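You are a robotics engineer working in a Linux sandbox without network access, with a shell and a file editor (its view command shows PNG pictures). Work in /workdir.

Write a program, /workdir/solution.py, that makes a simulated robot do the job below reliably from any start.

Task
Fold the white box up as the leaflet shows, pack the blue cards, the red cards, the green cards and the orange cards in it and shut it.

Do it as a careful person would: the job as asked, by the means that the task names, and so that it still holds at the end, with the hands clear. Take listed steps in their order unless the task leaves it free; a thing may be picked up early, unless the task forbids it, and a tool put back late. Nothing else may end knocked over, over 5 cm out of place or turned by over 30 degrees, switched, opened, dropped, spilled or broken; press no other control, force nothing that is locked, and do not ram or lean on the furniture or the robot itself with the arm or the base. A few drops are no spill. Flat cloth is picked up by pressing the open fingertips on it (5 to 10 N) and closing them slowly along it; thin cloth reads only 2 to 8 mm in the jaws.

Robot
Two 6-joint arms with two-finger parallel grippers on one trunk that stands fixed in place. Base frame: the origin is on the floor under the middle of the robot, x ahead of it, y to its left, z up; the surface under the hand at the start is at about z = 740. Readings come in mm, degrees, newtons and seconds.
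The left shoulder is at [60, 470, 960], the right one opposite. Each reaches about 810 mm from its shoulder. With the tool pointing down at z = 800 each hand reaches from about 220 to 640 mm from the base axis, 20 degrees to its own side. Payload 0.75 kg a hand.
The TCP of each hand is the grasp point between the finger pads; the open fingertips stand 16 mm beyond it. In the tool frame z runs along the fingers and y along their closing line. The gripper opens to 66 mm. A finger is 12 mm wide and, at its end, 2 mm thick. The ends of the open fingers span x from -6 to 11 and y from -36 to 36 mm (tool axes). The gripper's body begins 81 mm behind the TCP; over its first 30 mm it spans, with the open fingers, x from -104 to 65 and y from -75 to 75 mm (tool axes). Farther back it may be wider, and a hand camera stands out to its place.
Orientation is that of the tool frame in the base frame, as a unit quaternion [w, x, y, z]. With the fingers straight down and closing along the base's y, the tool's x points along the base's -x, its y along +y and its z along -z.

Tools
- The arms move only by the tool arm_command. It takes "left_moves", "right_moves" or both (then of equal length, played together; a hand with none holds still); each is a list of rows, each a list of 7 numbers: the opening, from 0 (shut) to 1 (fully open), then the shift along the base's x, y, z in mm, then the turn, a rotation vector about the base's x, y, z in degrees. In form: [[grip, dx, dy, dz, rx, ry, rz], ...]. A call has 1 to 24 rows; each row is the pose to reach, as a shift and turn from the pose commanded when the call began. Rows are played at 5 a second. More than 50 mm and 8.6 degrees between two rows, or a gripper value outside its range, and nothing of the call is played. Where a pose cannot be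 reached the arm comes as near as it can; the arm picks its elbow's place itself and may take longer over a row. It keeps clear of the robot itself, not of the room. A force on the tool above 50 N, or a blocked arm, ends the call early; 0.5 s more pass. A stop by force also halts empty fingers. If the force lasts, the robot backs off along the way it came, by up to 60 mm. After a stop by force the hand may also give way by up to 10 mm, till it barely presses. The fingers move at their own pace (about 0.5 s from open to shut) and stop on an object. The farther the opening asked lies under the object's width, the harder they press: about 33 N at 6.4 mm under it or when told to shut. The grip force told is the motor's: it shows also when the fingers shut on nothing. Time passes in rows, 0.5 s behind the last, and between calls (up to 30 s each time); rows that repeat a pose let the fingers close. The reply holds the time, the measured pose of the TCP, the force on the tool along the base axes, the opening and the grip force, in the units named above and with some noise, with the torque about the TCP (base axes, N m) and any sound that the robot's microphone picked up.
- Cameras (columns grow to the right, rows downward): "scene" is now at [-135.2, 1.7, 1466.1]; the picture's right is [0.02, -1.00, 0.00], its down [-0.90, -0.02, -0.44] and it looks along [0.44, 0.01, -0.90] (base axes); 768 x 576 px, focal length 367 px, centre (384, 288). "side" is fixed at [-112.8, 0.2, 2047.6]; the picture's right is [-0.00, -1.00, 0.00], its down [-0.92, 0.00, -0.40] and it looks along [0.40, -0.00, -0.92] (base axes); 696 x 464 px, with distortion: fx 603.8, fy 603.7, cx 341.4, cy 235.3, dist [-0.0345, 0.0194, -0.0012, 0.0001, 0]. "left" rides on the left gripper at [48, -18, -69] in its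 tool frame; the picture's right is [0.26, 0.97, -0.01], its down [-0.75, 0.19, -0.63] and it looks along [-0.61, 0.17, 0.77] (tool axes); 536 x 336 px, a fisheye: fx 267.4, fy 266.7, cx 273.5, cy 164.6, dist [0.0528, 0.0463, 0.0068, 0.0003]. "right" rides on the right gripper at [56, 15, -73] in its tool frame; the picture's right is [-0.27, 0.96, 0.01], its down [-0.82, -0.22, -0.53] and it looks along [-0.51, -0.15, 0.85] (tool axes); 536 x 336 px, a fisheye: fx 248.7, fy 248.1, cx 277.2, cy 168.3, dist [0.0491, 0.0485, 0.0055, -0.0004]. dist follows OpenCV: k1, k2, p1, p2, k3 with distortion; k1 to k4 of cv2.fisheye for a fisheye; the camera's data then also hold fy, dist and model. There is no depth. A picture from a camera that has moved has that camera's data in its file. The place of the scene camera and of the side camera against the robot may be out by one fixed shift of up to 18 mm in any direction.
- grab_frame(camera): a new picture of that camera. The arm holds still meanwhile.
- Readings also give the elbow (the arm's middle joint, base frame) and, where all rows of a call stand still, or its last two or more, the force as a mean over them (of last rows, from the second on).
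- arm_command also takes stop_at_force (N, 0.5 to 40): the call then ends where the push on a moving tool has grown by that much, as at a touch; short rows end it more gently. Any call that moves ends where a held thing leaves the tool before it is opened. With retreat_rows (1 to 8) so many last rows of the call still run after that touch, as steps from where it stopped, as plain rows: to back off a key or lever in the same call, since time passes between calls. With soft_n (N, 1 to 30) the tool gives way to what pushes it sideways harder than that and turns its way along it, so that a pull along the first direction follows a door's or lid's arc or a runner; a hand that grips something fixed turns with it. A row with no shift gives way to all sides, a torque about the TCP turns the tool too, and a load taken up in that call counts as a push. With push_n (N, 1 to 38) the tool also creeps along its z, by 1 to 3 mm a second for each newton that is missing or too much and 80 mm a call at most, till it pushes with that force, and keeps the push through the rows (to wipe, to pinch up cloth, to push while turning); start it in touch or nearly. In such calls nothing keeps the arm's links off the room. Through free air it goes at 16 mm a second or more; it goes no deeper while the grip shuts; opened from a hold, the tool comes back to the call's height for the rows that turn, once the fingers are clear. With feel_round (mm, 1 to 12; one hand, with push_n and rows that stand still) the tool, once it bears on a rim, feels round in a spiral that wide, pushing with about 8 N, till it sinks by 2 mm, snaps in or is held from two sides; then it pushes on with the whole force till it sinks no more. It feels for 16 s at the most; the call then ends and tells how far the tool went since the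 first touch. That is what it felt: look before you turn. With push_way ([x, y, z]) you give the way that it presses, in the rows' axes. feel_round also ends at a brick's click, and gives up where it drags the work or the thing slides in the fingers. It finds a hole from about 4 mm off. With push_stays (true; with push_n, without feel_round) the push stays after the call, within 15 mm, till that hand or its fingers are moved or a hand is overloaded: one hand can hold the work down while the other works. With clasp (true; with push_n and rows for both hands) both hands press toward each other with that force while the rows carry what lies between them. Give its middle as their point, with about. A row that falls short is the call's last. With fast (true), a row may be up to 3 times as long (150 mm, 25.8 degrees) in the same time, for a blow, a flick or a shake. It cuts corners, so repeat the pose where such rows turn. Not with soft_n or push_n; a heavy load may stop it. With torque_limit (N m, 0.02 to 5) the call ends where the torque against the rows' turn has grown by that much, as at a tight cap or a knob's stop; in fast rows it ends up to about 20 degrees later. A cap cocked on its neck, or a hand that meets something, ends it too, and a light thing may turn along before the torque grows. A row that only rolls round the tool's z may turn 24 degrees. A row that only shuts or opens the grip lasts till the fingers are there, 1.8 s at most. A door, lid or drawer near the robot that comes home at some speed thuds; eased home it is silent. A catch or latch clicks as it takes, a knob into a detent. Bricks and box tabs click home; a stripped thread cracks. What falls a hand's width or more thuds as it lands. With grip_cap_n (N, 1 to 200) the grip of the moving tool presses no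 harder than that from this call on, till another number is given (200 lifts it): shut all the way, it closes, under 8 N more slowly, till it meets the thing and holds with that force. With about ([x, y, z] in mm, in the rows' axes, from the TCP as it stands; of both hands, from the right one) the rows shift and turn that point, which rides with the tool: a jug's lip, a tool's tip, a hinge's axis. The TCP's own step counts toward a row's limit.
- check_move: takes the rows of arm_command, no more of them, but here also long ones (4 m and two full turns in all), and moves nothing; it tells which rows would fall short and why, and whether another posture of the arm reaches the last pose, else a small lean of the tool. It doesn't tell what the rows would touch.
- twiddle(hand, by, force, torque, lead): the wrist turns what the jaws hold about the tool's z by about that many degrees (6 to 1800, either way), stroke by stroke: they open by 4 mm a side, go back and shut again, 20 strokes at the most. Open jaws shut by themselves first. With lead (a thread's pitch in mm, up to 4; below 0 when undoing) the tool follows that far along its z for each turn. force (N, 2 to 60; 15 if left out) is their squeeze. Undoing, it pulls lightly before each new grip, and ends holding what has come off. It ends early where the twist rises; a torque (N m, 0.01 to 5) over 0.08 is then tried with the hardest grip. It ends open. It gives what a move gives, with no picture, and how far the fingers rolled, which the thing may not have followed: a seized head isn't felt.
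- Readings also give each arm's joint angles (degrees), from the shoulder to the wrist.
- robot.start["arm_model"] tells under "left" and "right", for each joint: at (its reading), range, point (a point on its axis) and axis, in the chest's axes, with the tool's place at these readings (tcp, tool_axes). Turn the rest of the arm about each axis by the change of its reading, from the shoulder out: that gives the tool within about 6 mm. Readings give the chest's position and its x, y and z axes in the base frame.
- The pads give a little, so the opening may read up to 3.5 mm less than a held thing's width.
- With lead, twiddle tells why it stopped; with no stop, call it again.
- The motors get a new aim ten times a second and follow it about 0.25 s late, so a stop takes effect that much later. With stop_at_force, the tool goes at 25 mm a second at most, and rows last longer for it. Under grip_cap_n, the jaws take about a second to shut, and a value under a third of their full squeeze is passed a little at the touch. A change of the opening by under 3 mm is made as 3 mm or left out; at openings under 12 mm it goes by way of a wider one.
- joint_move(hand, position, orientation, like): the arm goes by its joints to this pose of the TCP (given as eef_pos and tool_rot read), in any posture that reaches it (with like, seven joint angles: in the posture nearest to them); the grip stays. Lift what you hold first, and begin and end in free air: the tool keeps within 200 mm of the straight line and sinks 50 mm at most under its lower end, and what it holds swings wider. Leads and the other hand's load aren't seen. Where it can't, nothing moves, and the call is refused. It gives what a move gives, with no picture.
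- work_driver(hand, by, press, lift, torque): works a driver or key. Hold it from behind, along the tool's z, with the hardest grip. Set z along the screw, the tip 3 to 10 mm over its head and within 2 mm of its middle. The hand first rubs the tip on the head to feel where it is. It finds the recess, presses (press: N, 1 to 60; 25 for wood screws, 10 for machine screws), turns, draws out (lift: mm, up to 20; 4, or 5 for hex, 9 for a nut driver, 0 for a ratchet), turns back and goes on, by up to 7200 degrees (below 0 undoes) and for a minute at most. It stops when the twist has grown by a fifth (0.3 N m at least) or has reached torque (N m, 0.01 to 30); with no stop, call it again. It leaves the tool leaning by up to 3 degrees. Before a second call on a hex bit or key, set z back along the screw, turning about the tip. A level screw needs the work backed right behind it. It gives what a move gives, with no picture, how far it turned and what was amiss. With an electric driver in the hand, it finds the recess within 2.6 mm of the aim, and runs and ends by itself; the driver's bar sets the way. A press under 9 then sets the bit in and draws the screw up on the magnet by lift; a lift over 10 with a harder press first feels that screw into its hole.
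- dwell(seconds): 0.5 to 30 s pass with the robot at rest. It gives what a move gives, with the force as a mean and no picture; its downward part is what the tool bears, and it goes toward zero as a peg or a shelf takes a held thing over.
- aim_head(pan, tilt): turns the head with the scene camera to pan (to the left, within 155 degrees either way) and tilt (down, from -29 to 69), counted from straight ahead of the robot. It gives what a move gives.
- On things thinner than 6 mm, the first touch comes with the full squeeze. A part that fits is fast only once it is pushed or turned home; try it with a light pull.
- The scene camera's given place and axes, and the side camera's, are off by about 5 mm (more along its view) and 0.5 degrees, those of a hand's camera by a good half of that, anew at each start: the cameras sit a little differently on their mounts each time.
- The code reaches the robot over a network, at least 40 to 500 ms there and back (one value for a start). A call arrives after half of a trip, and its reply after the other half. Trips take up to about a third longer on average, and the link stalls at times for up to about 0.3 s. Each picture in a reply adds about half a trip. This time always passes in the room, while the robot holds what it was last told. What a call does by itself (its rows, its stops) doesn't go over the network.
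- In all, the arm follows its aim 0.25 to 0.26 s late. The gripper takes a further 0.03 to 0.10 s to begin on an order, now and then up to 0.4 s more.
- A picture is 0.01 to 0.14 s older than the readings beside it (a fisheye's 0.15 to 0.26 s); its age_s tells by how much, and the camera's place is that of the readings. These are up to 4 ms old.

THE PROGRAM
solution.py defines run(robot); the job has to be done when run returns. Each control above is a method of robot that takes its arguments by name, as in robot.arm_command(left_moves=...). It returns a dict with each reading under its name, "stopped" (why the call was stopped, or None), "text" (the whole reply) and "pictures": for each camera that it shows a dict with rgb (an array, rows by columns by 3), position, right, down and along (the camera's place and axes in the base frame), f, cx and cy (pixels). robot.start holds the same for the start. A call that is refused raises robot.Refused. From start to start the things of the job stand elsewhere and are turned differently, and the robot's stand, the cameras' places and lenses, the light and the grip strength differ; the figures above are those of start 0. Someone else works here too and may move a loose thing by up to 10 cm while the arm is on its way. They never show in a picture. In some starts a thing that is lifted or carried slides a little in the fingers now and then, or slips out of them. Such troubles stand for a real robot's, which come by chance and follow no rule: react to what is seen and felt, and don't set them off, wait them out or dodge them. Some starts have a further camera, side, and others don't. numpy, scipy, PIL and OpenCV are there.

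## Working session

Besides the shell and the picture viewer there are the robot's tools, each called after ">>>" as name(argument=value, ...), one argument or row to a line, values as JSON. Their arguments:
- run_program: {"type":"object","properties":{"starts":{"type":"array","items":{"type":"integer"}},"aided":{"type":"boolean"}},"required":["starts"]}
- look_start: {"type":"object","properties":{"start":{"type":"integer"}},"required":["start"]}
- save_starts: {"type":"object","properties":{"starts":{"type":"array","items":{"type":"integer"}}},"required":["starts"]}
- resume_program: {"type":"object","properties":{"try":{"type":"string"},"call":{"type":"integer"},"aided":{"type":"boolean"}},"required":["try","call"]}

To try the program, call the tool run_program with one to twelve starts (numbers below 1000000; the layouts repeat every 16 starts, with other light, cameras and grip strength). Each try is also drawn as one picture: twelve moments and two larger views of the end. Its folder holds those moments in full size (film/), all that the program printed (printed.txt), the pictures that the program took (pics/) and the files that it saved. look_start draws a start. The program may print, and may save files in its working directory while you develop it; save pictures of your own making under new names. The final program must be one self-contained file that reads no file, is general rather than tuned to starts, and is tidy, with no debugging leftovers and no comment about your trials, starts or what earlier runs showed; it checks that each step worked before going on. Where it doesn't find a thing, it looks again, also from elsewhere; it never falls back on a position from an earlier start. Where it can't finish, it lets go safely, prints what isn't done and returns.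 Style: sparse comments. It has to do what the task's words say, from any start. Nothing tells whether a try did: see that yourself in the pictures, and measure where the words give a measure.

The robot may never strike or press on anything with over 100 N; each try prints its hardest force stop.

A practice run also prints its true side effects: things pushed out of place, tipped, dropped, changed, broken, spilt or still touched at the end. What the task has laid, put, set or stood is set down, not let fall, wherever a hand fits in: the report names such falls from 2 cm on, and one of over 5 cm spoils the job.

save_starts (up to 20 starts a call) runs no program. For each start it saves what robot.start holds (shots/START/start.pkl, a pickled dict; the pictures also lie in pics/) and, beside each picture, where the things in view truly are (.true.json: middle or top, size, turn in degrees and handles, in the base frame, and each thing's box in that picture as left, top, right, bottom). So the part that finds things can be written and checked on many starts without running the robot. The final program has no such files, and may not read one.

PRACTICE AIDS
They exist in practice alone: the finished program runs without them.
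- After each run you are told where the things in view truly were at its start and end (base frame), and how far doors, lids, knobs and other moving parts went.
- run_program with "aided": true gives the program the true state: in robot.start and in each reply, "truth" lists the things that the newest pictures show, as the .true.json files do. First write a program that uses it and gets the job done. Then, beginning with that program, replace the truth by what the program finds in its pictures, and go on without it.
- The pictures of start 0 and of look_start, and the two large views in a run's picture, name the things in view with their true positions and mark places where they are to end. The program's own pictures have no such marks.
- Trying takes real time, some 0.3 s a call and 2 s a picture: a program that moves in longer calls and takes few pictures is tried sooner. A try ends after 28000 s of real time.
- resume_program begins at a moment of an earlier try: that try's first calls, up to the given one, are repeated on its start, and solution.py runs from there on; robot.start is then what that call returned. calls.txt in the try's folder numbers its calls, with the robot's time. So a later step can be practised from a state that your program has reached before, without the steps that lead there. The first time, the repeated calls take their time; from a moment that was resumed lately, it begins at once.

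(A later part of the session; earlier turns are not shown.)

View /workdir/pics/a.png

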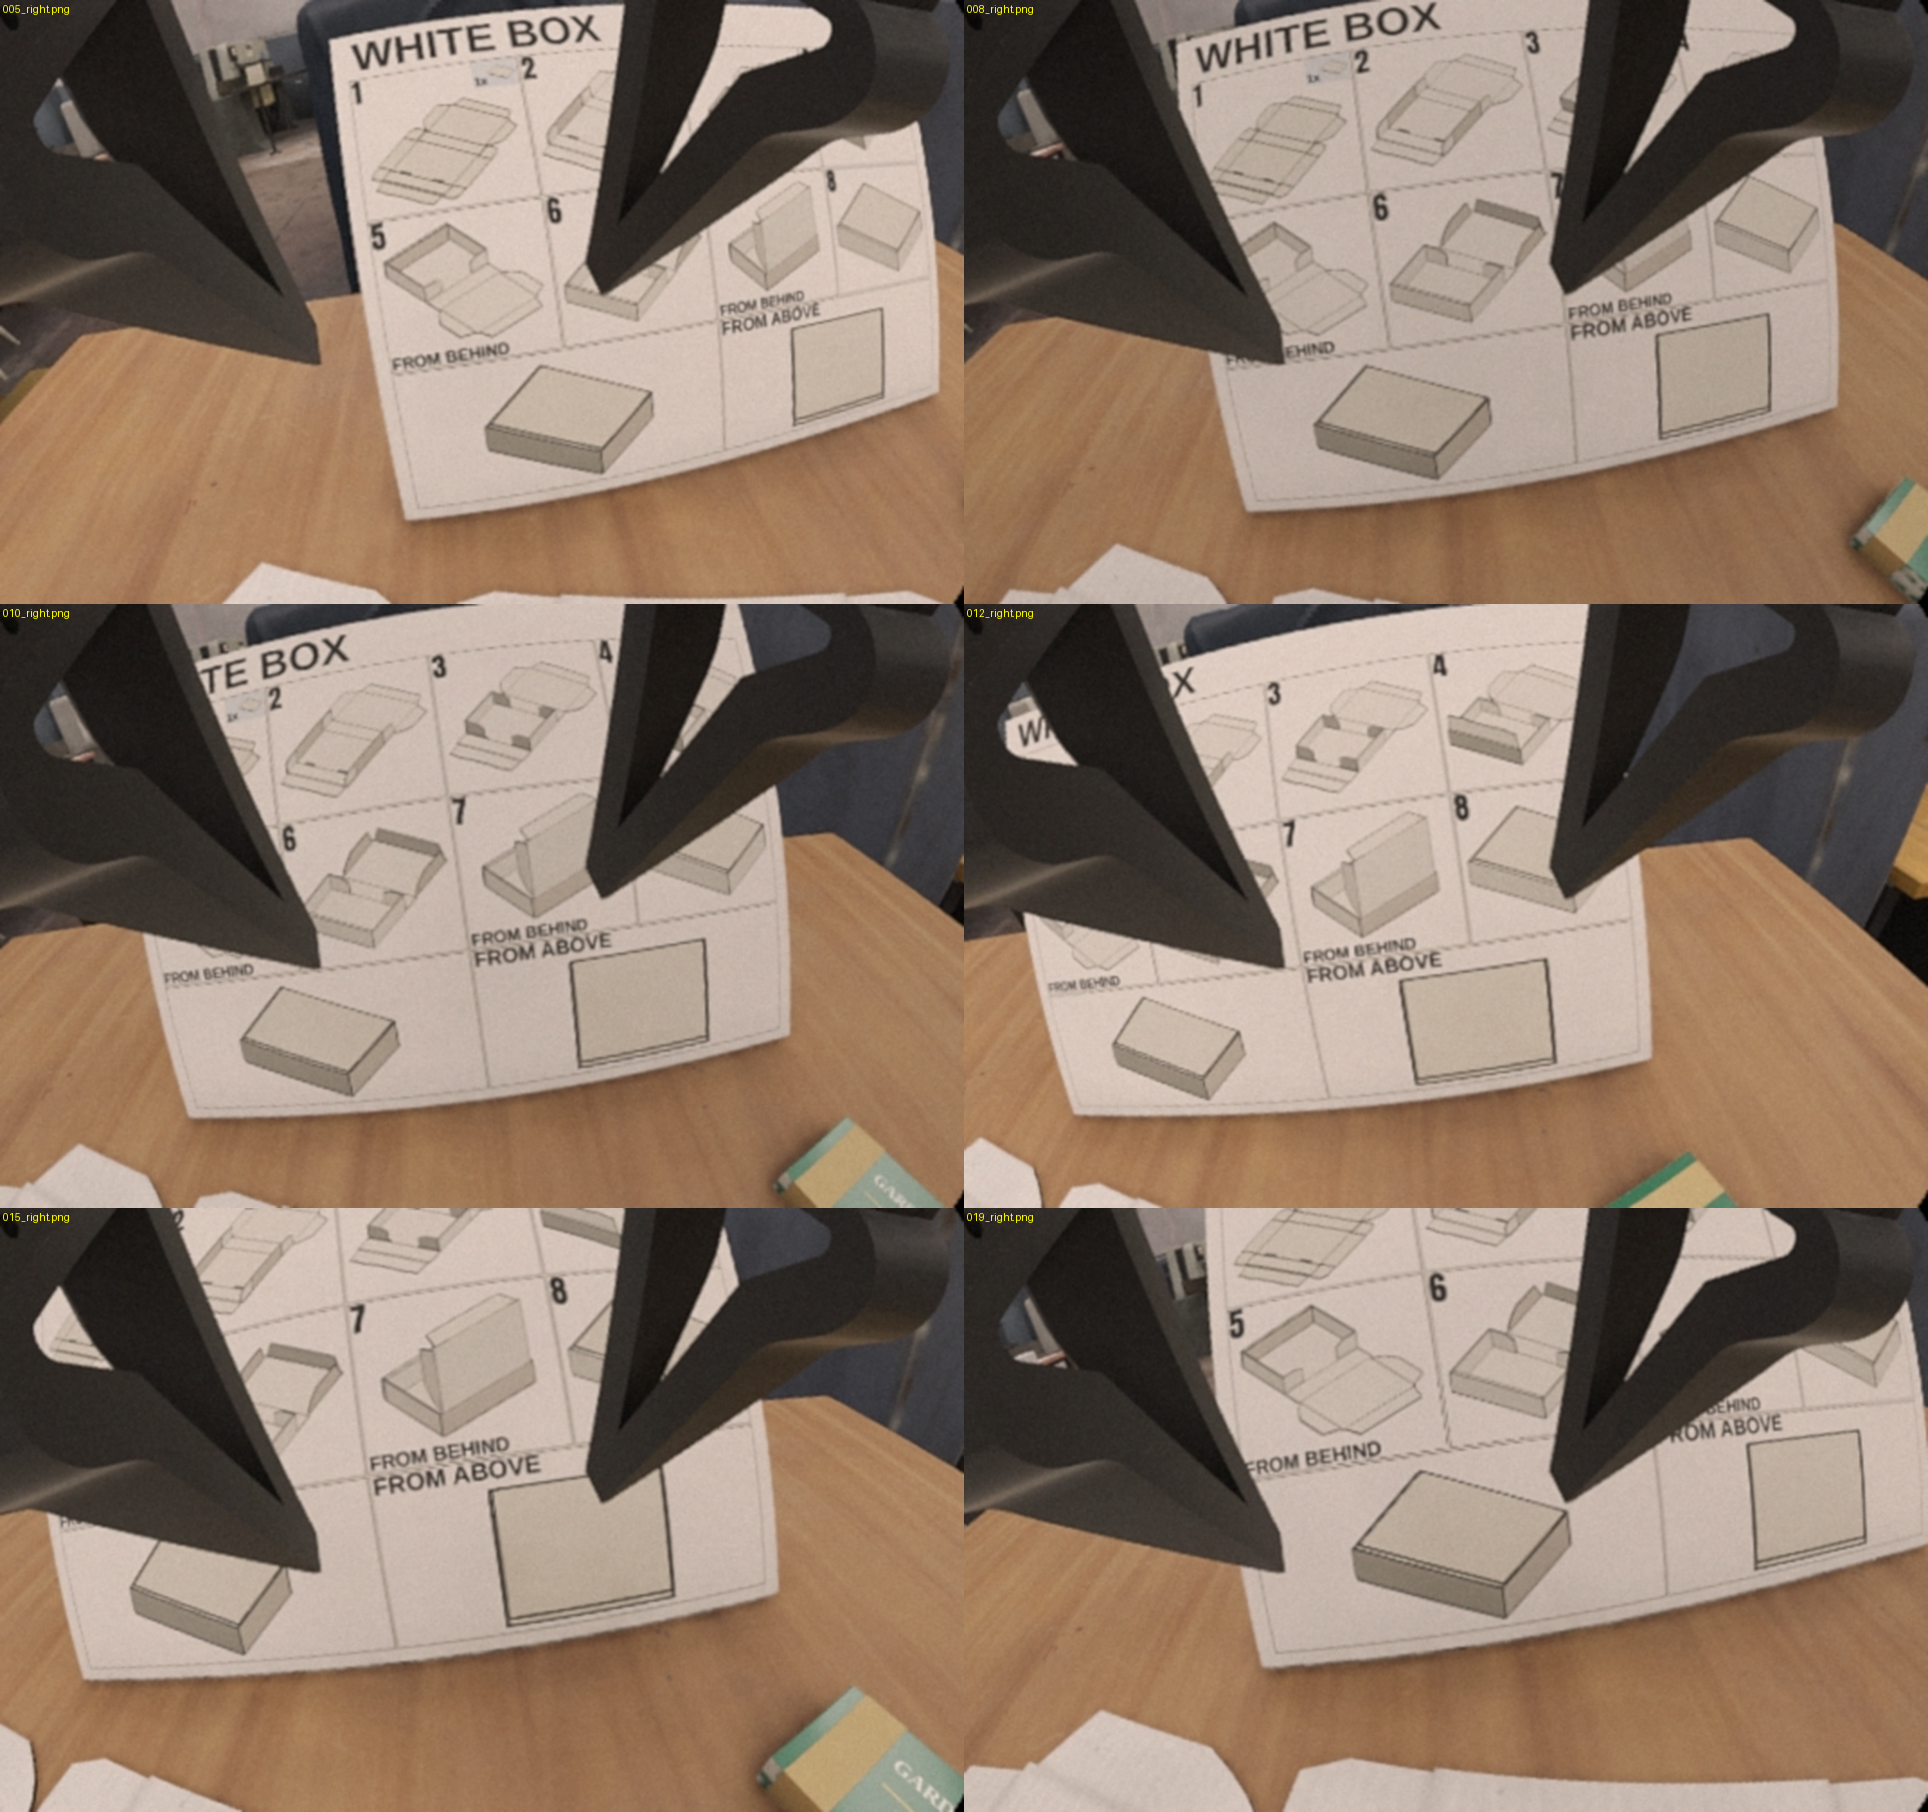

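View /workdir/pics/b.png

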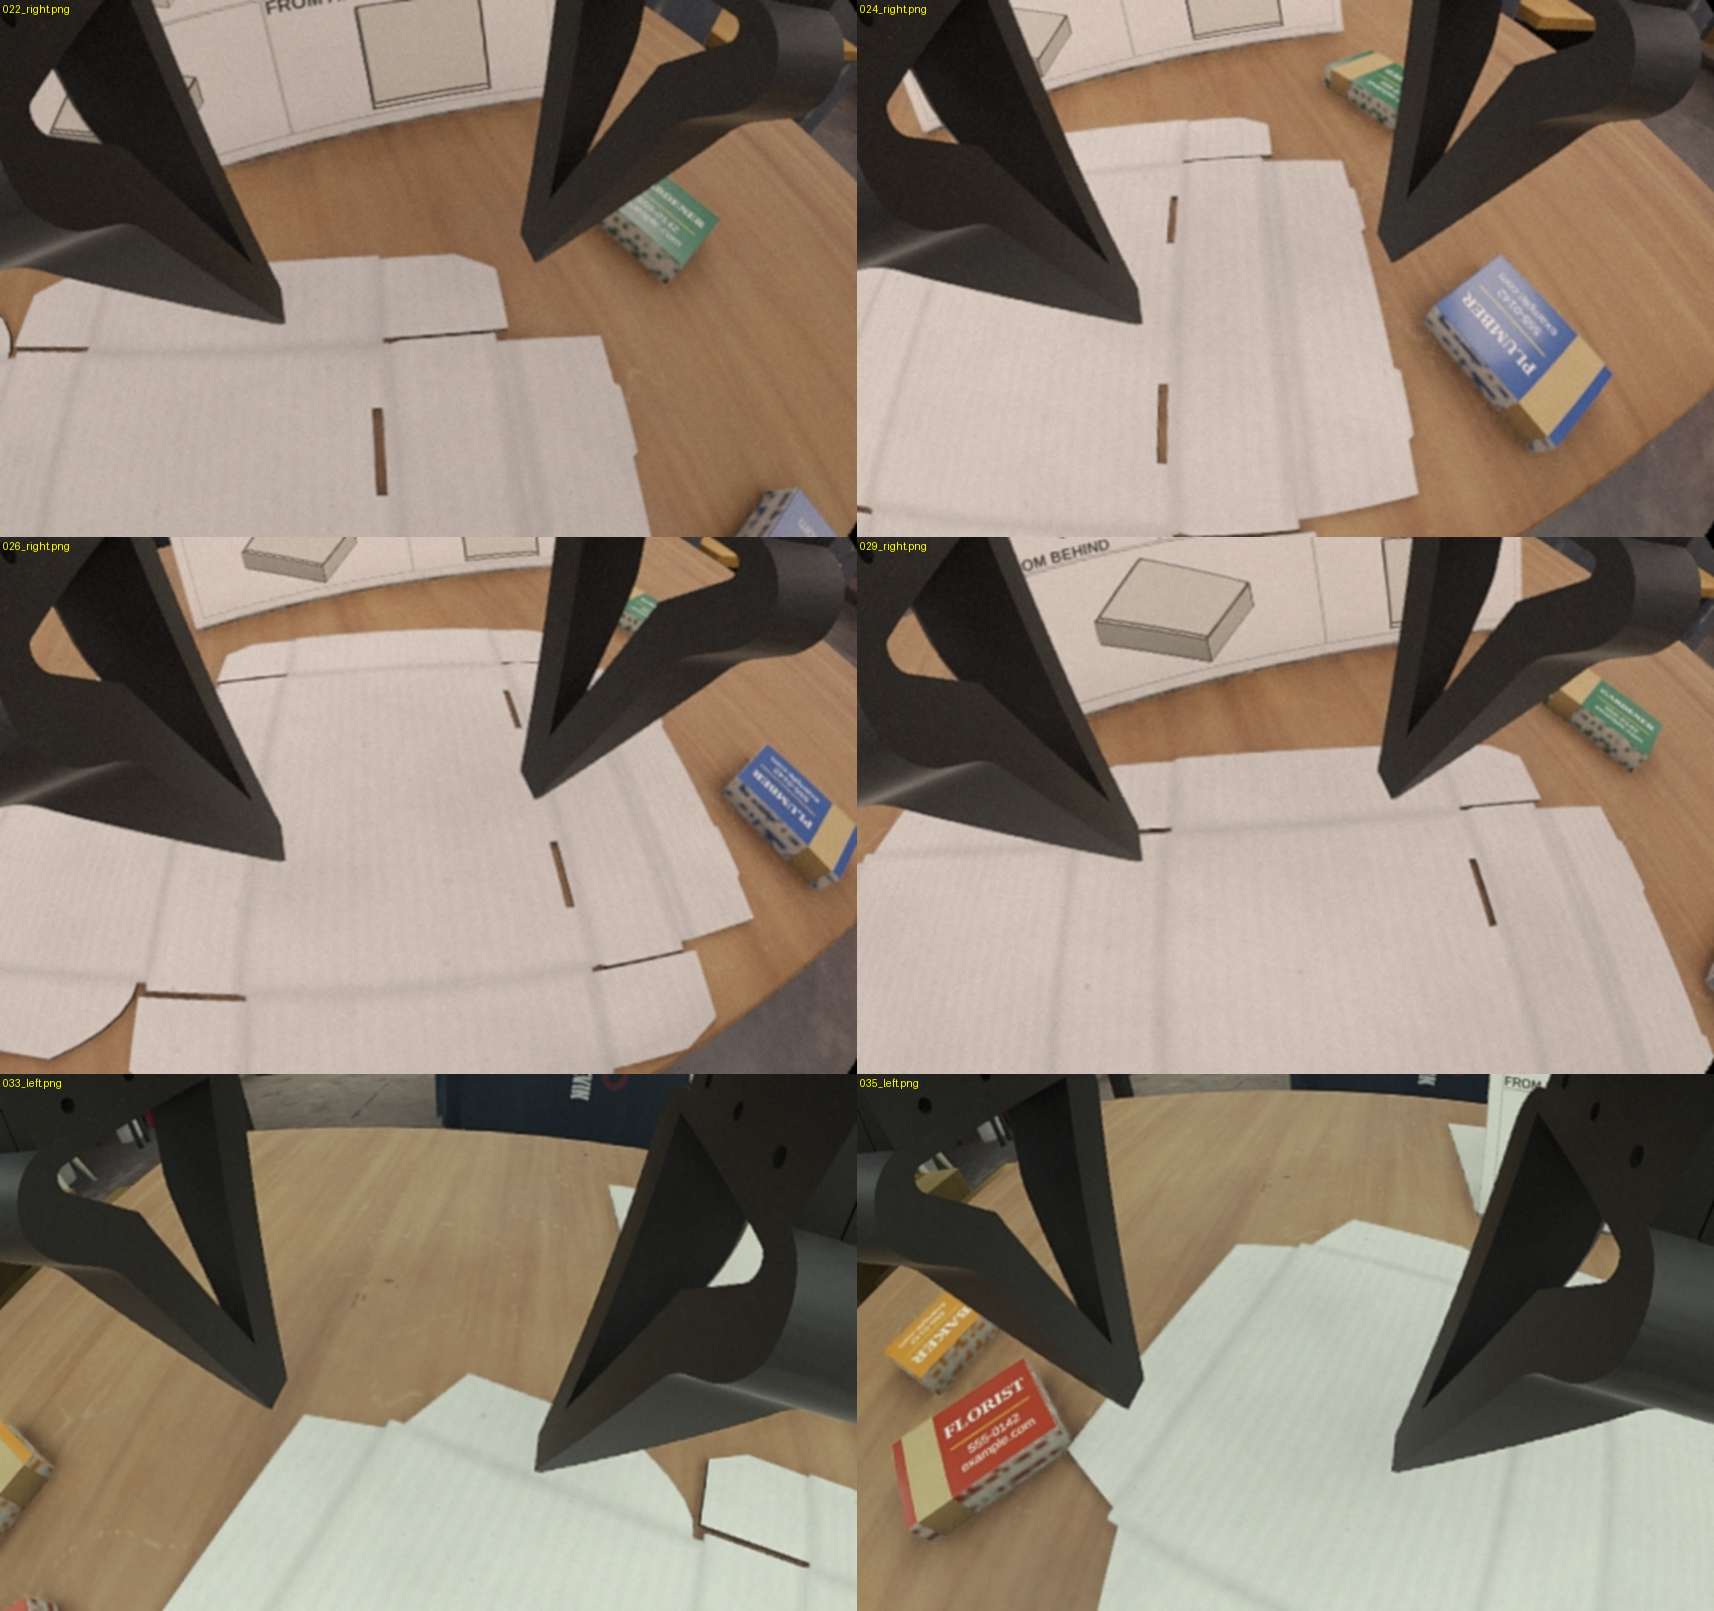

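```bash
cd /workdir; mkdir -p dev
cat > dev/cam.py <<'E'
import numpy as np, cv2, json
from PIL import Image
from scipy.spatial.transform import Rotation as Rot
def load(f):
    f=f.replace('.png','')
    d=json.load(open(f+'.json')); d['rgb']=np.array(Image.open(f+'.png').convert('RGB')); return d
def camT(d):
    R=np.array([d['right'],d['down'],d['along']]).T
    U,_,V=np.linalg.svd(R); T=np.eye(4); T[:3,:3]=U@V; T[:3,3]=d['position']; return T
def pix(d,P):
    x,y,z=P[...,0],P[...,1],P[...,2]
    k=d.get('dist')
    if d.get('model')=='fisheye':
        r=np.hypot(x,y)+1e-9; t=np.arctan2(r,z); t2=t*t
        s=t*(1+t2*(k[0]+t2*(k[1]+t2*(k[2]+t2*k[3]))))/r
        a,b=x*s,y*s
    else:
        a,b=x/z,y/z
        if k is not None:
            r2=a*a+b*b; s=1+r2*(k[0]+r2*(k[1]+r2*k[4]))
            a,b=a*s+2*k[2]*a*b+k[3]*(r2+2*a*a), b*s+k[2]*(r2+2*b*b)+2*k[3]*a*b
    return np.stack([d['cx']+d['f']*a,d['cy']+d.get('fy',d['f'])*b],-1)
def ap(T,P): return np.asarray(P,float)@T[:3,:3].T+T[:3,3]
def mk(p,r=(0,0,0)):
    T=np.eye(4);T[:3,:3]=Rot.from_rotvec(r,degrees=True).as_matrix();T[:3,3]=p;return T
inv=np.linalg.inv
def rect(d,Tcb,ur,vr,s=3,z=0):
    u=np.arange(ur[1],ur[0],-1/s);v=np.arange(vr[1],vr[0],-1/s)
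    V,U=np.meshgrid(v,u)
    p=pix(d,ap(Tcb,np.stack([U,V,U*0+z],-1))).astype(np.float32)
    return cv2.remap(d['rgb'],p[...,0],p[...,1],cv2.INTER_CUBIC)
E
cd dev; python3 - <<'E'
from cam import *
import collections
acc=collections.defaultdict(list)
for s in range(16):
    th={}
    for c in('scene','left','right','side'):
        for x in json.load(open(f'../shots/{s}/pics/000_{c}.true.json'))['things']: th[x['name']]=x
    b=th['white box']; c=np.array(b['centre'])
    a=[x for x in('white box lid flap','white box lid') if x in th][0]; e=[x for x in('white box inner wall','white box wall top','white box') if x in th][0]
    dv=np.array(th[a]['centre'])-th[e]['centre']; yaw=np.degrees(np.arctan2(-dv[0],dv[1]))
    T=inv(mk(c,(0,0,yaw)))
    for n,x in th.items():
        if 'pivot' in x:
            acc[n].append(np.r_[ap(T,x['pivot']),ap(T,x['centre'])[:2],ap(T,x.get('handles',[c])[0])[:2],(T[:3,:3]@x['axis'])[:2],x['now']])
    if s==0: print(list(th))
np.set_printoptions(precision=1,suppress=True,linewidth=200)
for n,v in acc.items(): print(n,len(v),np.mean(v,0))
d=load('../runs/002_start0/pics/039_scene')
im=rect(d,inv(camT(d))@mk((396,-119,743),(0,0,-13.3)),(-180,180),(-220,350),3)
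for u in range(-150,151,50): cv2.line(im,(0,(180-u)*3),(15,(180-u)*3),(255,0,0))
for v in range(-200,351,50): cv2.line(im,((350-v)*3,0),((350-v)*3,15),(255,0,0))
Image.fromarray(im).save('../pics/a.png')
E
```

```text
['white box', 'blue cards', 'white box inside', 'red cards', 'green cards', 'orange cards', 'white box right front ear', 'white box wall top', 'white box inner wall', 'white box front wall', 'white box left lid wing', 'white box left back ear', 'white box right side', 'white box lid', 'white box back wall', 'white box lid flap']Traceback (most recent call last):
  File "<stdin>", line 9, in <module>
IndexError: list index out of range
```

View /workdir/pics/a.png

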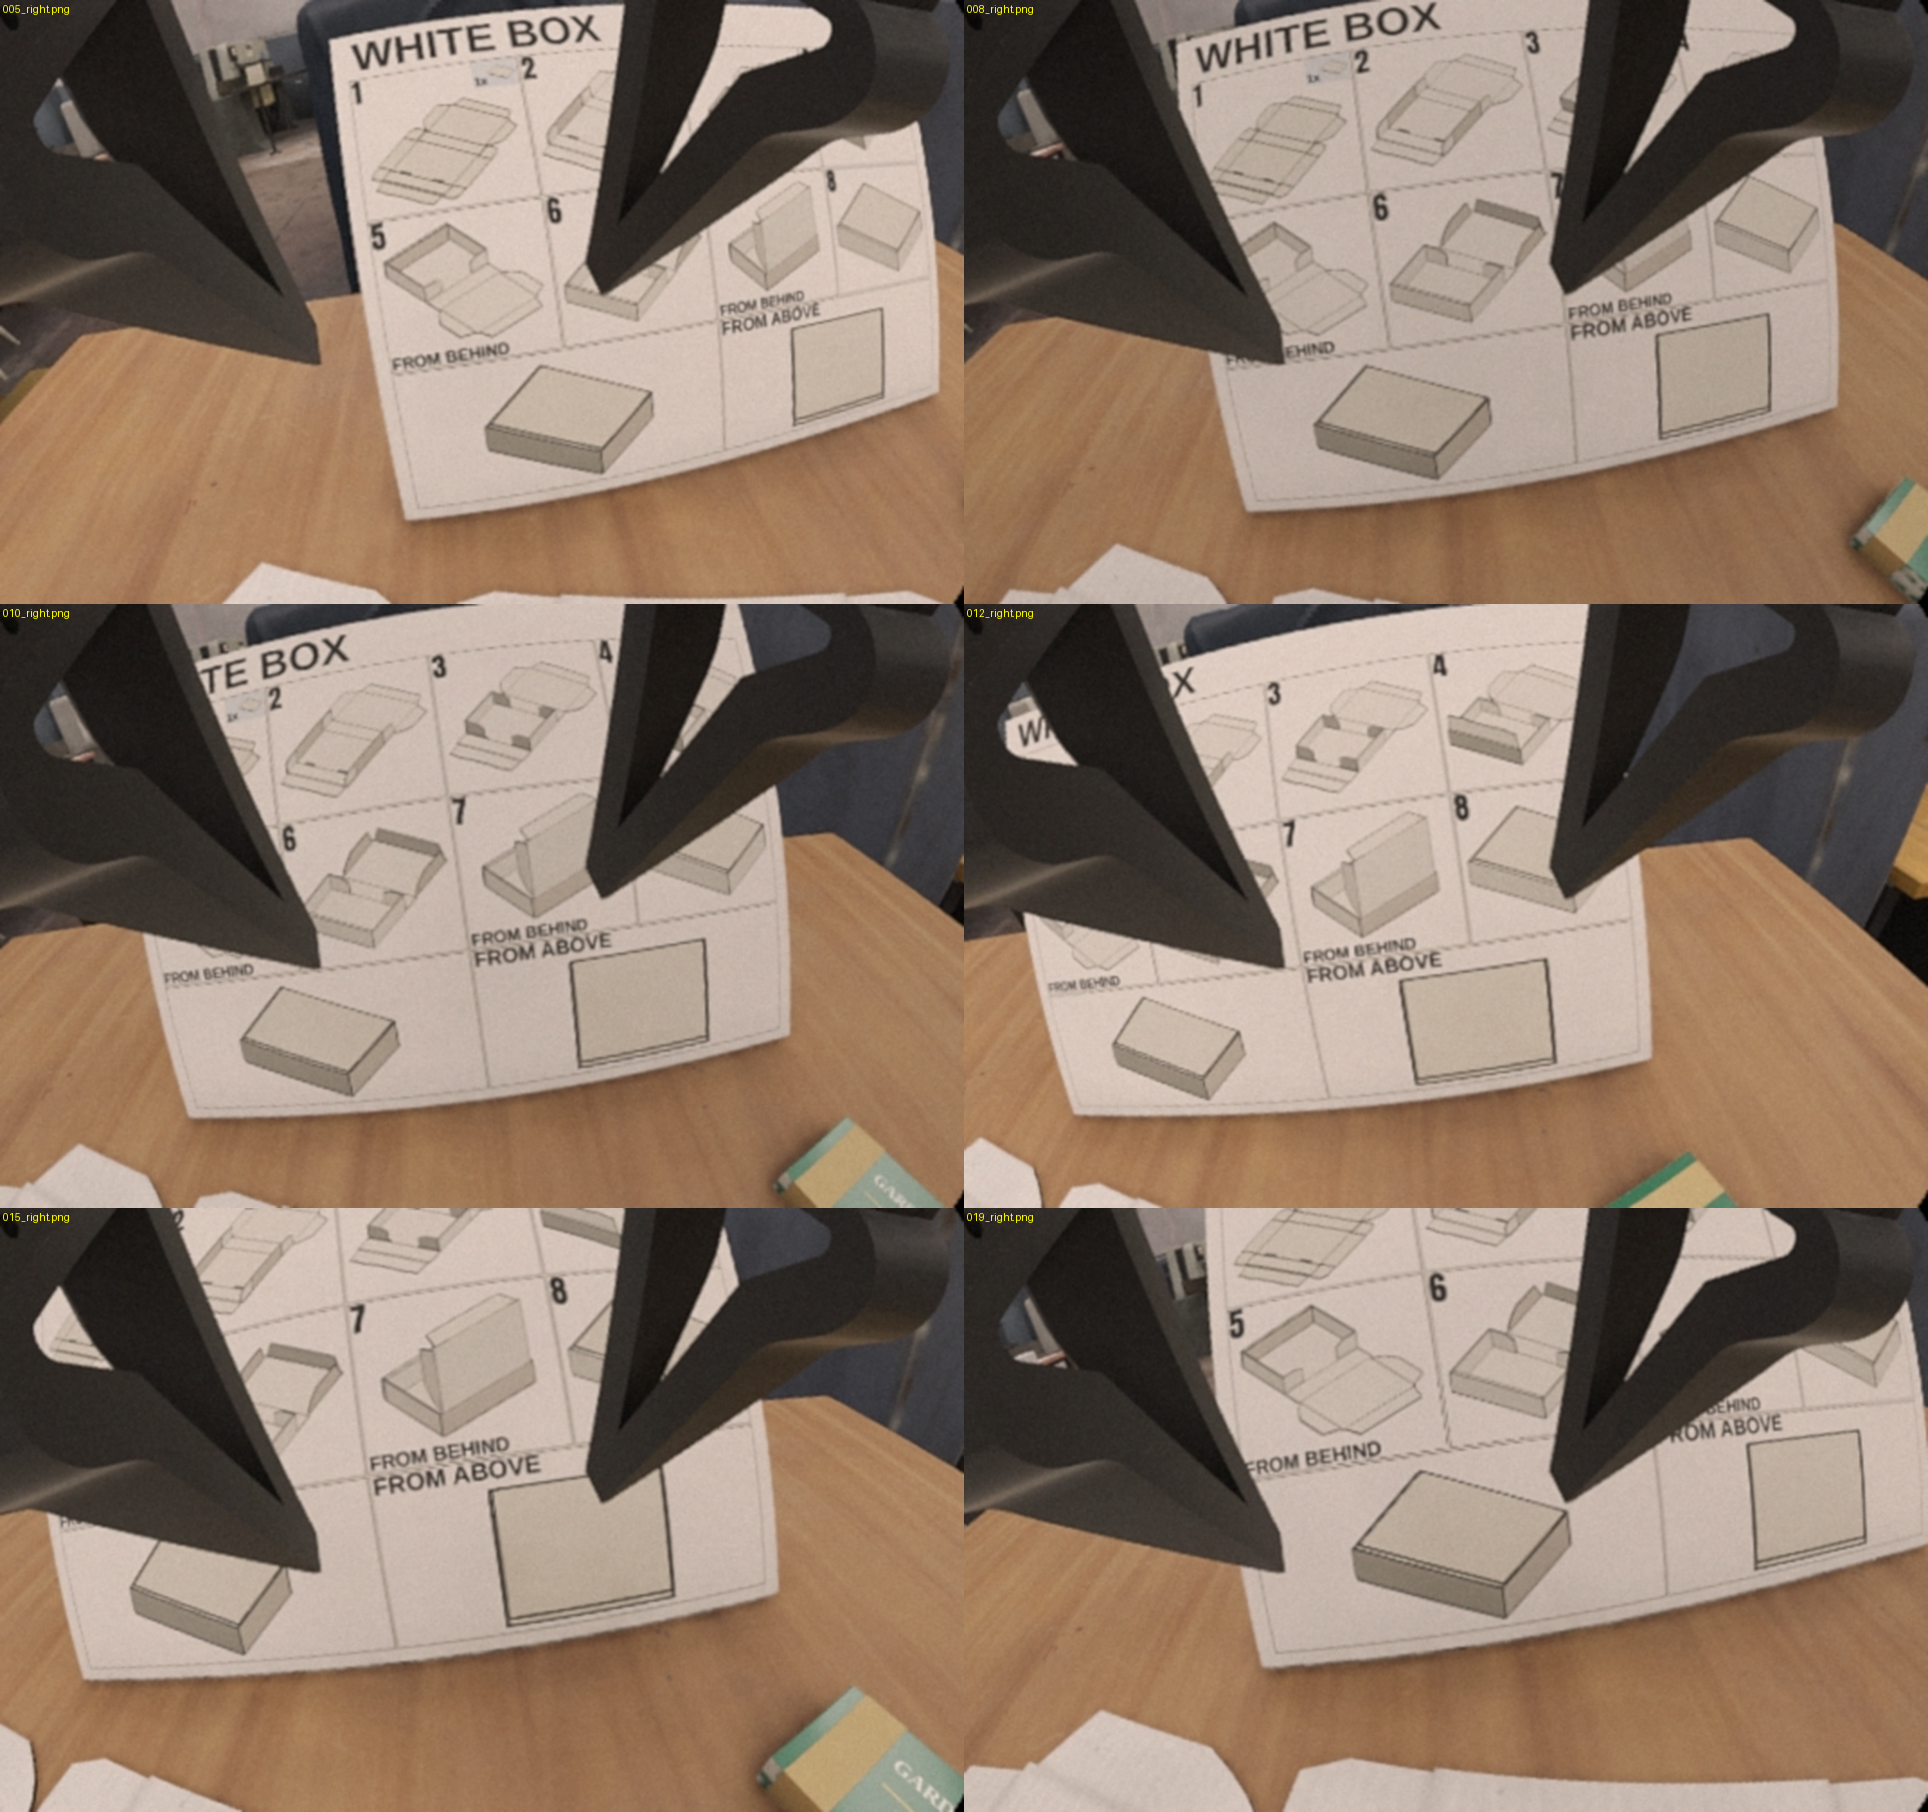

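```bash
cd /workdir/dev; rm -f ../pics/a.png; python3 - <<'E'
from cam import *
import collections
acc=collections.defaultdict(list)
for s in range(16):
    th={}
    for c in('scene','left','right','side'):
        for x in json.load(open(f'../shots/{s}/pics/000_{c}.true.json'))['things']: th[x['name']]=x
    b=th['white box']; c=np.array(b['centre'])
    a=[x for x in('white box lid flap','white box lid','white box') if x in th][0]; e=[x for x in('white box inner wall','white box wall top','white box') if x in th][0]
    dv=np.array(th[a]['centre'])-th[e]['centre']; yaw=np.degrees(np.arctan2(-dv[0],dv[1])) if a!=e else b['yaw']
    T=inv(mk(c,(0,0,yaw)))
    for n,x in th.items():
        if 'pivot' in x:
            acc[n].append(np.r_[ap(T,x['pivot']),ap(T,x['centre'])[:2],ap(T,x.get('handles',[c])[0])[:2],(T[:3,:3]@x['axis'])[:2],x['now']])
np.set_printoptions(precision=1,suppress=True,linewidth=200)
for n,v in acc.items(): print(n,len(v),np.mean(v,0))
d=load('../runs/002_start0/pics/039_scene')
im=rect(d,inv(camT(d))@mk((396,-119,743),(0,0,-13.3)),(-180,180),(-220,350),2)
Image.fromarray(im).save('../pics/a.png')
E
```

```text
white box right front ear 8 [ 131.8  -78.3    0.   130.8 -107.6  126.7 -130.3   -1.    -0.     0. ]
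white box wall top 14 [   0.  -130.8    0.     0.  -134.3    0.     0.    -1.    -0.     0. ]
white box inner wall 12 [  -0.  -137.4    0.    -0.  -161.5    0.1 -177.7   -1.    -0.     0. ]
white box front wall 16 [   0.1  -81.6    0.    -0.1 -106.3    0.     0.    -1.    -0.     0. ]
white box left lid wing 15 [-102.   207.3    0.  -120.7  210.3 -135.1  221.7   -0.     1.     0. ]
white box left back ear 14 [-131.6   78.1    0.  -131.1  105.6 -121.2  126.7    1.     0.     0. ]
white box right side 5 [106.4  -0.3   0.  131.1  -0.2   0.   -0.   -0.   -1.    0. ]
white box lid 15 [ -0.1 130.6   0.   -0.1 207.1   0.    0.    1.    0.    0. ]
white box back wall 15 [ -0.1  81.4   0.   -0.  106.1   0.    0.    1.    0.    0. ]
white box lid flap 10 [ -0.2 283.5   0.   -0.1 303.9  -0.2 316.4   1.    0.    0. ]
white box left front ear 14 [-131.8  -78.3    0.  -131.  -107.6 -120.9 -130.3   -1.    -0.     0. ]
white box right lid wing 5 [101.7 207.4   0.  120.7 210.3 134.9 221.7   0.   -1.    0. ]
white box left side 13 [-106.6    0.     0.  -131.     0.     0.     0.    -0.     1.     0. ]
white box right back ear 4 [131.7  78.2   0.  130.8 105.6 126.5 126.6   1.   -0.    0. ]
```

View /workdir/pics/a.png

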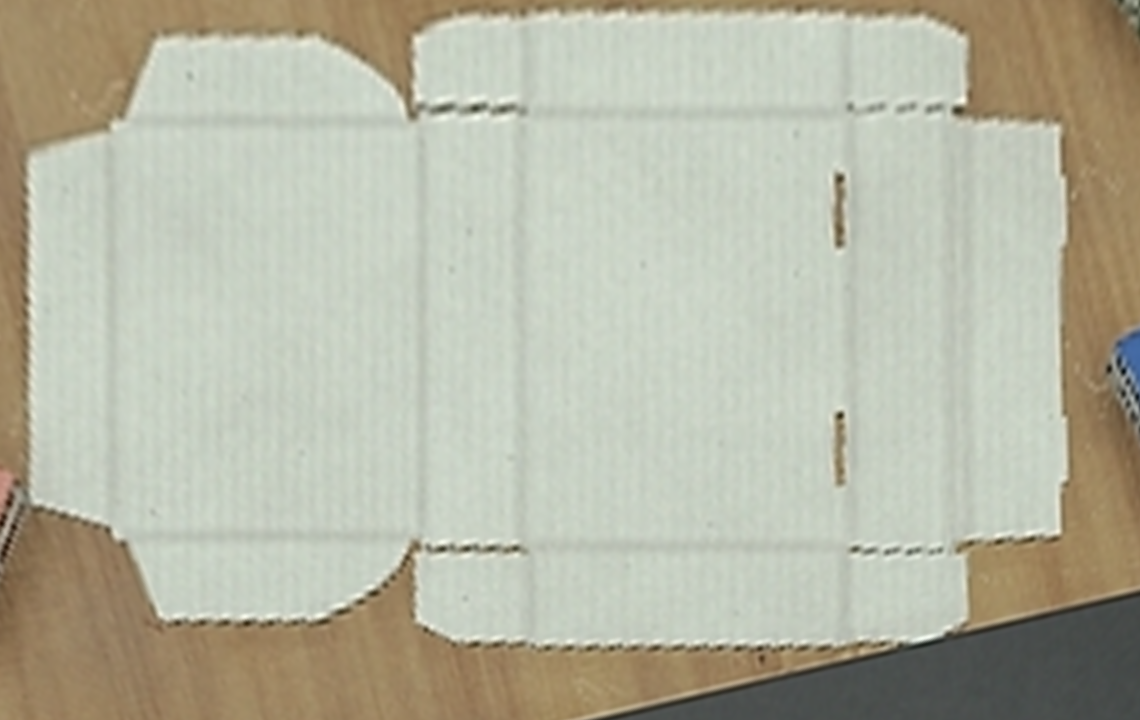

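```bash
cd /workdir
cat > dev/exp_base.py <<'E'
import numpy as np, cv2, pickle
from scipy.spatial.transform import Rotation as Rot
np.set_printoptions(precision=1,suppress=True,linewidth=200)
inv=np.linalg.inv
H=('left','right')
def ap(T,P): return np.asarray(P,float)@T[:3,:3].T+T[:3,3]
def rv(*r): return Rot.from_rotvec(np.ravel(r),degrees=True).as_matrix()
def logR(R): return Rot.from_matrix(R).as_rotvec(degrees=True)
def mk(p,R=np.eye(3)):
    T=np.eye(4);T[:3,:3]=R;T[:3,3]=p;return T
def unit(v): v=np.asarray(v,float); return v/np.linalg.norm(v)
def ori(lean,xdir):
    z=-unit([np.tan(np.radians(lean[0])),np.tan(np.radians(lean[1])),1])
    x=np.array([np.cos(np.radians(xdir)),np.sin(np.radians(xdir)),0]); y=unit(np.cross(z,x)); return np.array([np.cross(y,z),y,z]).T
def pose(r,h):
    q=r[h+'_tool_rot']; return mk(r[h+'_eef_pos'],Rot.from_quat([*q[1:],q[0]]).as_matrix())
class X:
    def __init__(s,robot,cmd=None):
        s.robot=robot; s.r=robot.start; s.log=[]; s.f=open('log.txt','w')
        s.cmd=cmd or {h:pose(s.r,h) for h in H}; s.g={h:s.r[h+'_finger_gap']/66 for h in H}
        s.rec('start',s.r)
    def p(s,*a): print(*a,file=s.f,flush=True)
    def rec(s,name,r,kw=None):
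        if 'left_eef_pos' in r: s.r=r
        if 'truth' in r: s.t={x['name'].replace('white box ',''):x for x in r['truth']}
        s.log.append(dict(name=name,kw=kw,cmd={h:s.cmd[h].copy() for h in H},r=r))
    def save(s): pickle.dump(s.log,open('log.pkl','wb'))
    def call(s,name,**kw):
        r=getattr(s.robot,name)(**kw); s.rec(name,r,kw); return r
    def pic(s,*cs):
        for c in cs: s.call('grab_frame',camera=c)
    def box(s):
        b=s.t['white box']; return mk(np.array(b['centre'])-[0,0,1.5],rv(0,0,b['yaw']))
    def go(s,step=30,still=1,opt={},**paths):
        out={}
        for h,wps in paths.items():
            T0=s.cmd[h];g0=s.g[h];L=[]
            for T,g in wps:
                d=T[:3,3]-T0[:3,3]; r=logR(T[:3,:3]@T0[:3,:3].T)
                n=int(max(np.linalg.norm(d)/step,np.linalg.norm(r)/7))+1
                L+=[(mk(T0[:3,3]+d*(i+1)/n,rv(r*(i+1)/n)@T0[:3,:3]),g0+(g-g0)*(i+1)/n) for i in range(n)]
                T0,g0=T,g
            out[h]=L
        n=max(map(len,out.values()))+still
        for h in out: out[h]+=[out[h][-1]]*(n-len(out[h]))
        for i in range(0,n,24):
            kw=dict(opt)
            for h,L in out.items():
                C=s.cmd[h]; L=L[i:i+24]
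                kw[h+'_moves']=[[float(np.clip(g,0,1)),*map(float,T[:3,3]-C[:3,3]),*map(float,logR(T[:3,:3]@C[:3,:3].T))] for T,g in L]
                s.cmd[h],s.g[h]=L[-1]
            r=s.call('arm_command',**kw)
            ex=[l for l in r['text'].split('\n') if not l.startswith(('left_','right_','chest','head pan','time:','left joints','right joints'))]
            if ex or r['stopped']: s.p('  !!',r['stopped'],ex)
        return r
    def show(s,tag,B,h,pt=(0,0,16)):
        Bi=inv(B); T=Bi@pose(s.r,h); C=Bi@s.cmd[h]; b=s.t['white box']
        s.p(len(s.log)-1,tag,'cmd',ap(C,pt),'got',ap(T,pt),'F',Bi[:3,:3]@s.r[h+'_ft_force'],'box',b['centre'],b['yaw'],b['tilt'],{k:v['now'] for k,v in s.t.items() if abs(v.get('now',0))>0.5})
def run(robot):
    x=X(robot)
    try: main(x)
    finally: x.save()
E
cat > dev/e1.py <<'E'
def main(x):
    B=x.box()
    def W(p,R,g,pt=(0,0,16)): return (B@mk(np.array(p)-R@pt,R),g)
    x.call('aim_head',pan=0,tilt=52)
    RL=ori((-5,30),-90)
    RR=ori((12,-22),90)
    pt=(0,33*np.sign(RR[0,1]),16)
    x.go(left=[W((-50,30,120),RL,1)],right=[W((172,-20,120),RR,1,pt)])
    x.go(left=[W((-50,30,30),RL,1)],right=[W((172,-20,30),RR,1,pt)])
    x.show('above',B,'left');x.show('above',B,'right',pt)
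    x.pic('scene','right','left')
    for z in (15,5,0,-5,-10,-15):
        x.go(step=5,left=[W((-50,30,z),RL,1)],right=[W((172,-20,max(z,-5)),RR,1,pt)])
        x.show('down',B,'left');x.show('down',B,'right',pt)
    x.pic('right')
    for u in (160,150,145,140):
        x.go(step=5,right=[W((u,-20,-3),RR,1,pt)]);x.show('in',B,'right',pt)
    x.pic('right')
    for a in (10,20,30,45,60):
        x.go(step=5,right=[W((106+34*np.cos(np.radians(a)),-20,36*np.sin(np.radians(a))),RR,1,pt)]);x.show('arc',B,'right',pt)
    x.pic('right','scene')
    for u in (110,160,95,150,80,140,70,130):
        x.go(step=8,right=[W((u,-20,28),RR,1,pt)]);x.show('over',B,'right',pt)
        if u==70: x.pic('right','scene')
    x.call('dwell',seconds=10);x.show('dwell',B,'right',pt)
    x.pic('right','scene')
E
cat dev/exp_base.py dev/e1.py > solution.py
```

```text
(no output)
```

>>> run_program(
  starts=[0],
  aided=true,
)

```text
start 0: the program ran to its end; ended at 58 s after 38 calls; force stops 0; side effects: cardbox is still touched; picture: runs/003_start0/film.png
truly, at the start (base frame, mm): white box middle [396.0, -119.0, 742.0], turned -13.0 degrees; blue cards middle [296.0, -354.0, 750.0], turned 15.0 degrees; white box inside top [396.0, -117.0, 743.0], turned -13.0 degrees; red cards middle [373.0, 264.0, 750.0], turned -36.0 degrees; green cards middle [515.0, -391.0, 750.0], turned -160.0 degrees; orange cards middle [445.0, 348.0, 750.0], turned 169.0 degrees; white box right front ear middle [498.0, -254.0, 742.0], turned to -0.0 degrees (shut 90.0, open 0.0); white box wall top middle [365.0, -250.0, 742.0], turned to -0.0 degrees (shut 90.0, open 0.0); white box inner wall middle [358.0, -276.0, 742.0], turned to -0.0 degrees (shut 90.0, open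 0.0); white box front wall middle [371.0, -222.0, 742.0], turned to -0.0 degrees (shut 90.0, open 0.0); white box left lid wing middle [327.0, 114.0, 742.0], turned to 0.0 degrees (shut 90.0, open 0.0); white box left back ear middle [293.0, 14.0, 742.0], turned to 0.0 degrees (shut 90.0, open 0.0); white box right side middle [523.0, -149.0, 742.0], turned to 0.0 degrees (shut 90.0, open 0.0); white box lid middle [444.0, 83.0, 742.0], turned to 0.0 degrees (shut 90.0, open 0.0); white box back wall middle [420.0, -16.0, 742.0], turned to -0.0 degrees (shut 90.0, open 0.0); white box lid flap middle [466.0, 177.0, 742.0], turned to 0.0 degrees (shut 90.0, open 0.0)
truly, at the end (base frame, mm): white box middle [389.0, -139.0, 742.0], turned -18.0 degrees; blue cards middle [296.0, -354.0, 750.0], turned 15.0 degrees; white box inside top [390.0, -138.0, 743.0], turned -18.0 degrees; red cards middle [373.0, 264.0, 750.0], turned -36.0 degrees; green cards middle [515.0, -391.0, 750.0], turned -160.0 degrees; orange cards middle [445.0, 348.0, 750.0], turned 169.0 degrees; white box right side middle [513.0, -180.0, 746.0], turned to 10.2 degrees (shut 90.0, open 0.0); white box back wall middle [423.0, -39.0, 742.0], turned to 0.0 degrees (shut 90.0, open 0.0); white box left side middle [265.0, -98.0, 742.0], turned to 1.3 degrees (shut 90.0, open 0.0); white box left back ear middle [298.0, 2.0, 743.0], turned to 0.1 degrees (shut 90.0, open 0.0); white box right back ear middle [546.0, -80.0, 746.0], turned to 0.0 degrees (shut 90.0, open 0.0); white box right front ear middle [480.0, -282.0, 746.0], turned to 0.0 degrees (shut 90.0, open 0.0); white box front wall middle [356.0, -240.0, 742.0], turned to 0.2 degrees (shut 90.0, open 0.0); white box lid middle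 [454.0, 57.0, 742.0], turned to -0.1 degrees (shut 90.0, open 0.0); white box left front ear middle [231.0, -200.0, 742.0], turned to 0.0 degrees (shut 90.0, open 0.0); white box wall top middle [347.0, -267.0, 742.0], turned to -0.0 degrees (shut 90.0, open 0.0)
truly, parts that move: white box right front ear turns from 90 (shut) to 0 (open) degrees: -0 at the start, -0 to -0 on the way, 0 at the end; white box wall top turns from 90 (shut) to 0 (open) degrees: -0 at the start, -0 to -0 on the way, -0 at the end; white box inner wall turns from 90 (shut) to 0 (open) degrees: -0 at the start, -0 to -0 on the way, -0 at the end; white box front wall turns from 90 (shut) to 0 (open) degrees: -0 at the start, -0 to 0.3 on the way, 0.2 at the end; white box left lid wing turns from 90 (shut) to 0 (open) degrees: 0 at the start, 0 to 0.5 on the way, 0.5 at the end; white box left back ear turns from 90 (shut) to 0 (open) degrees: 0 at the start, 0 to 0.1 on the way, 0.1 at the end; white box right side turns from 90 (shut) to 0 (open) degrees: 0 at the start, 0 to 31.5 on the way, 10.2 at the end; white box lid turns from 90 (shut) to 0 (open) degrees: 0 at the start, -0.1 to 0 on the way, -0.1 at the end
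```

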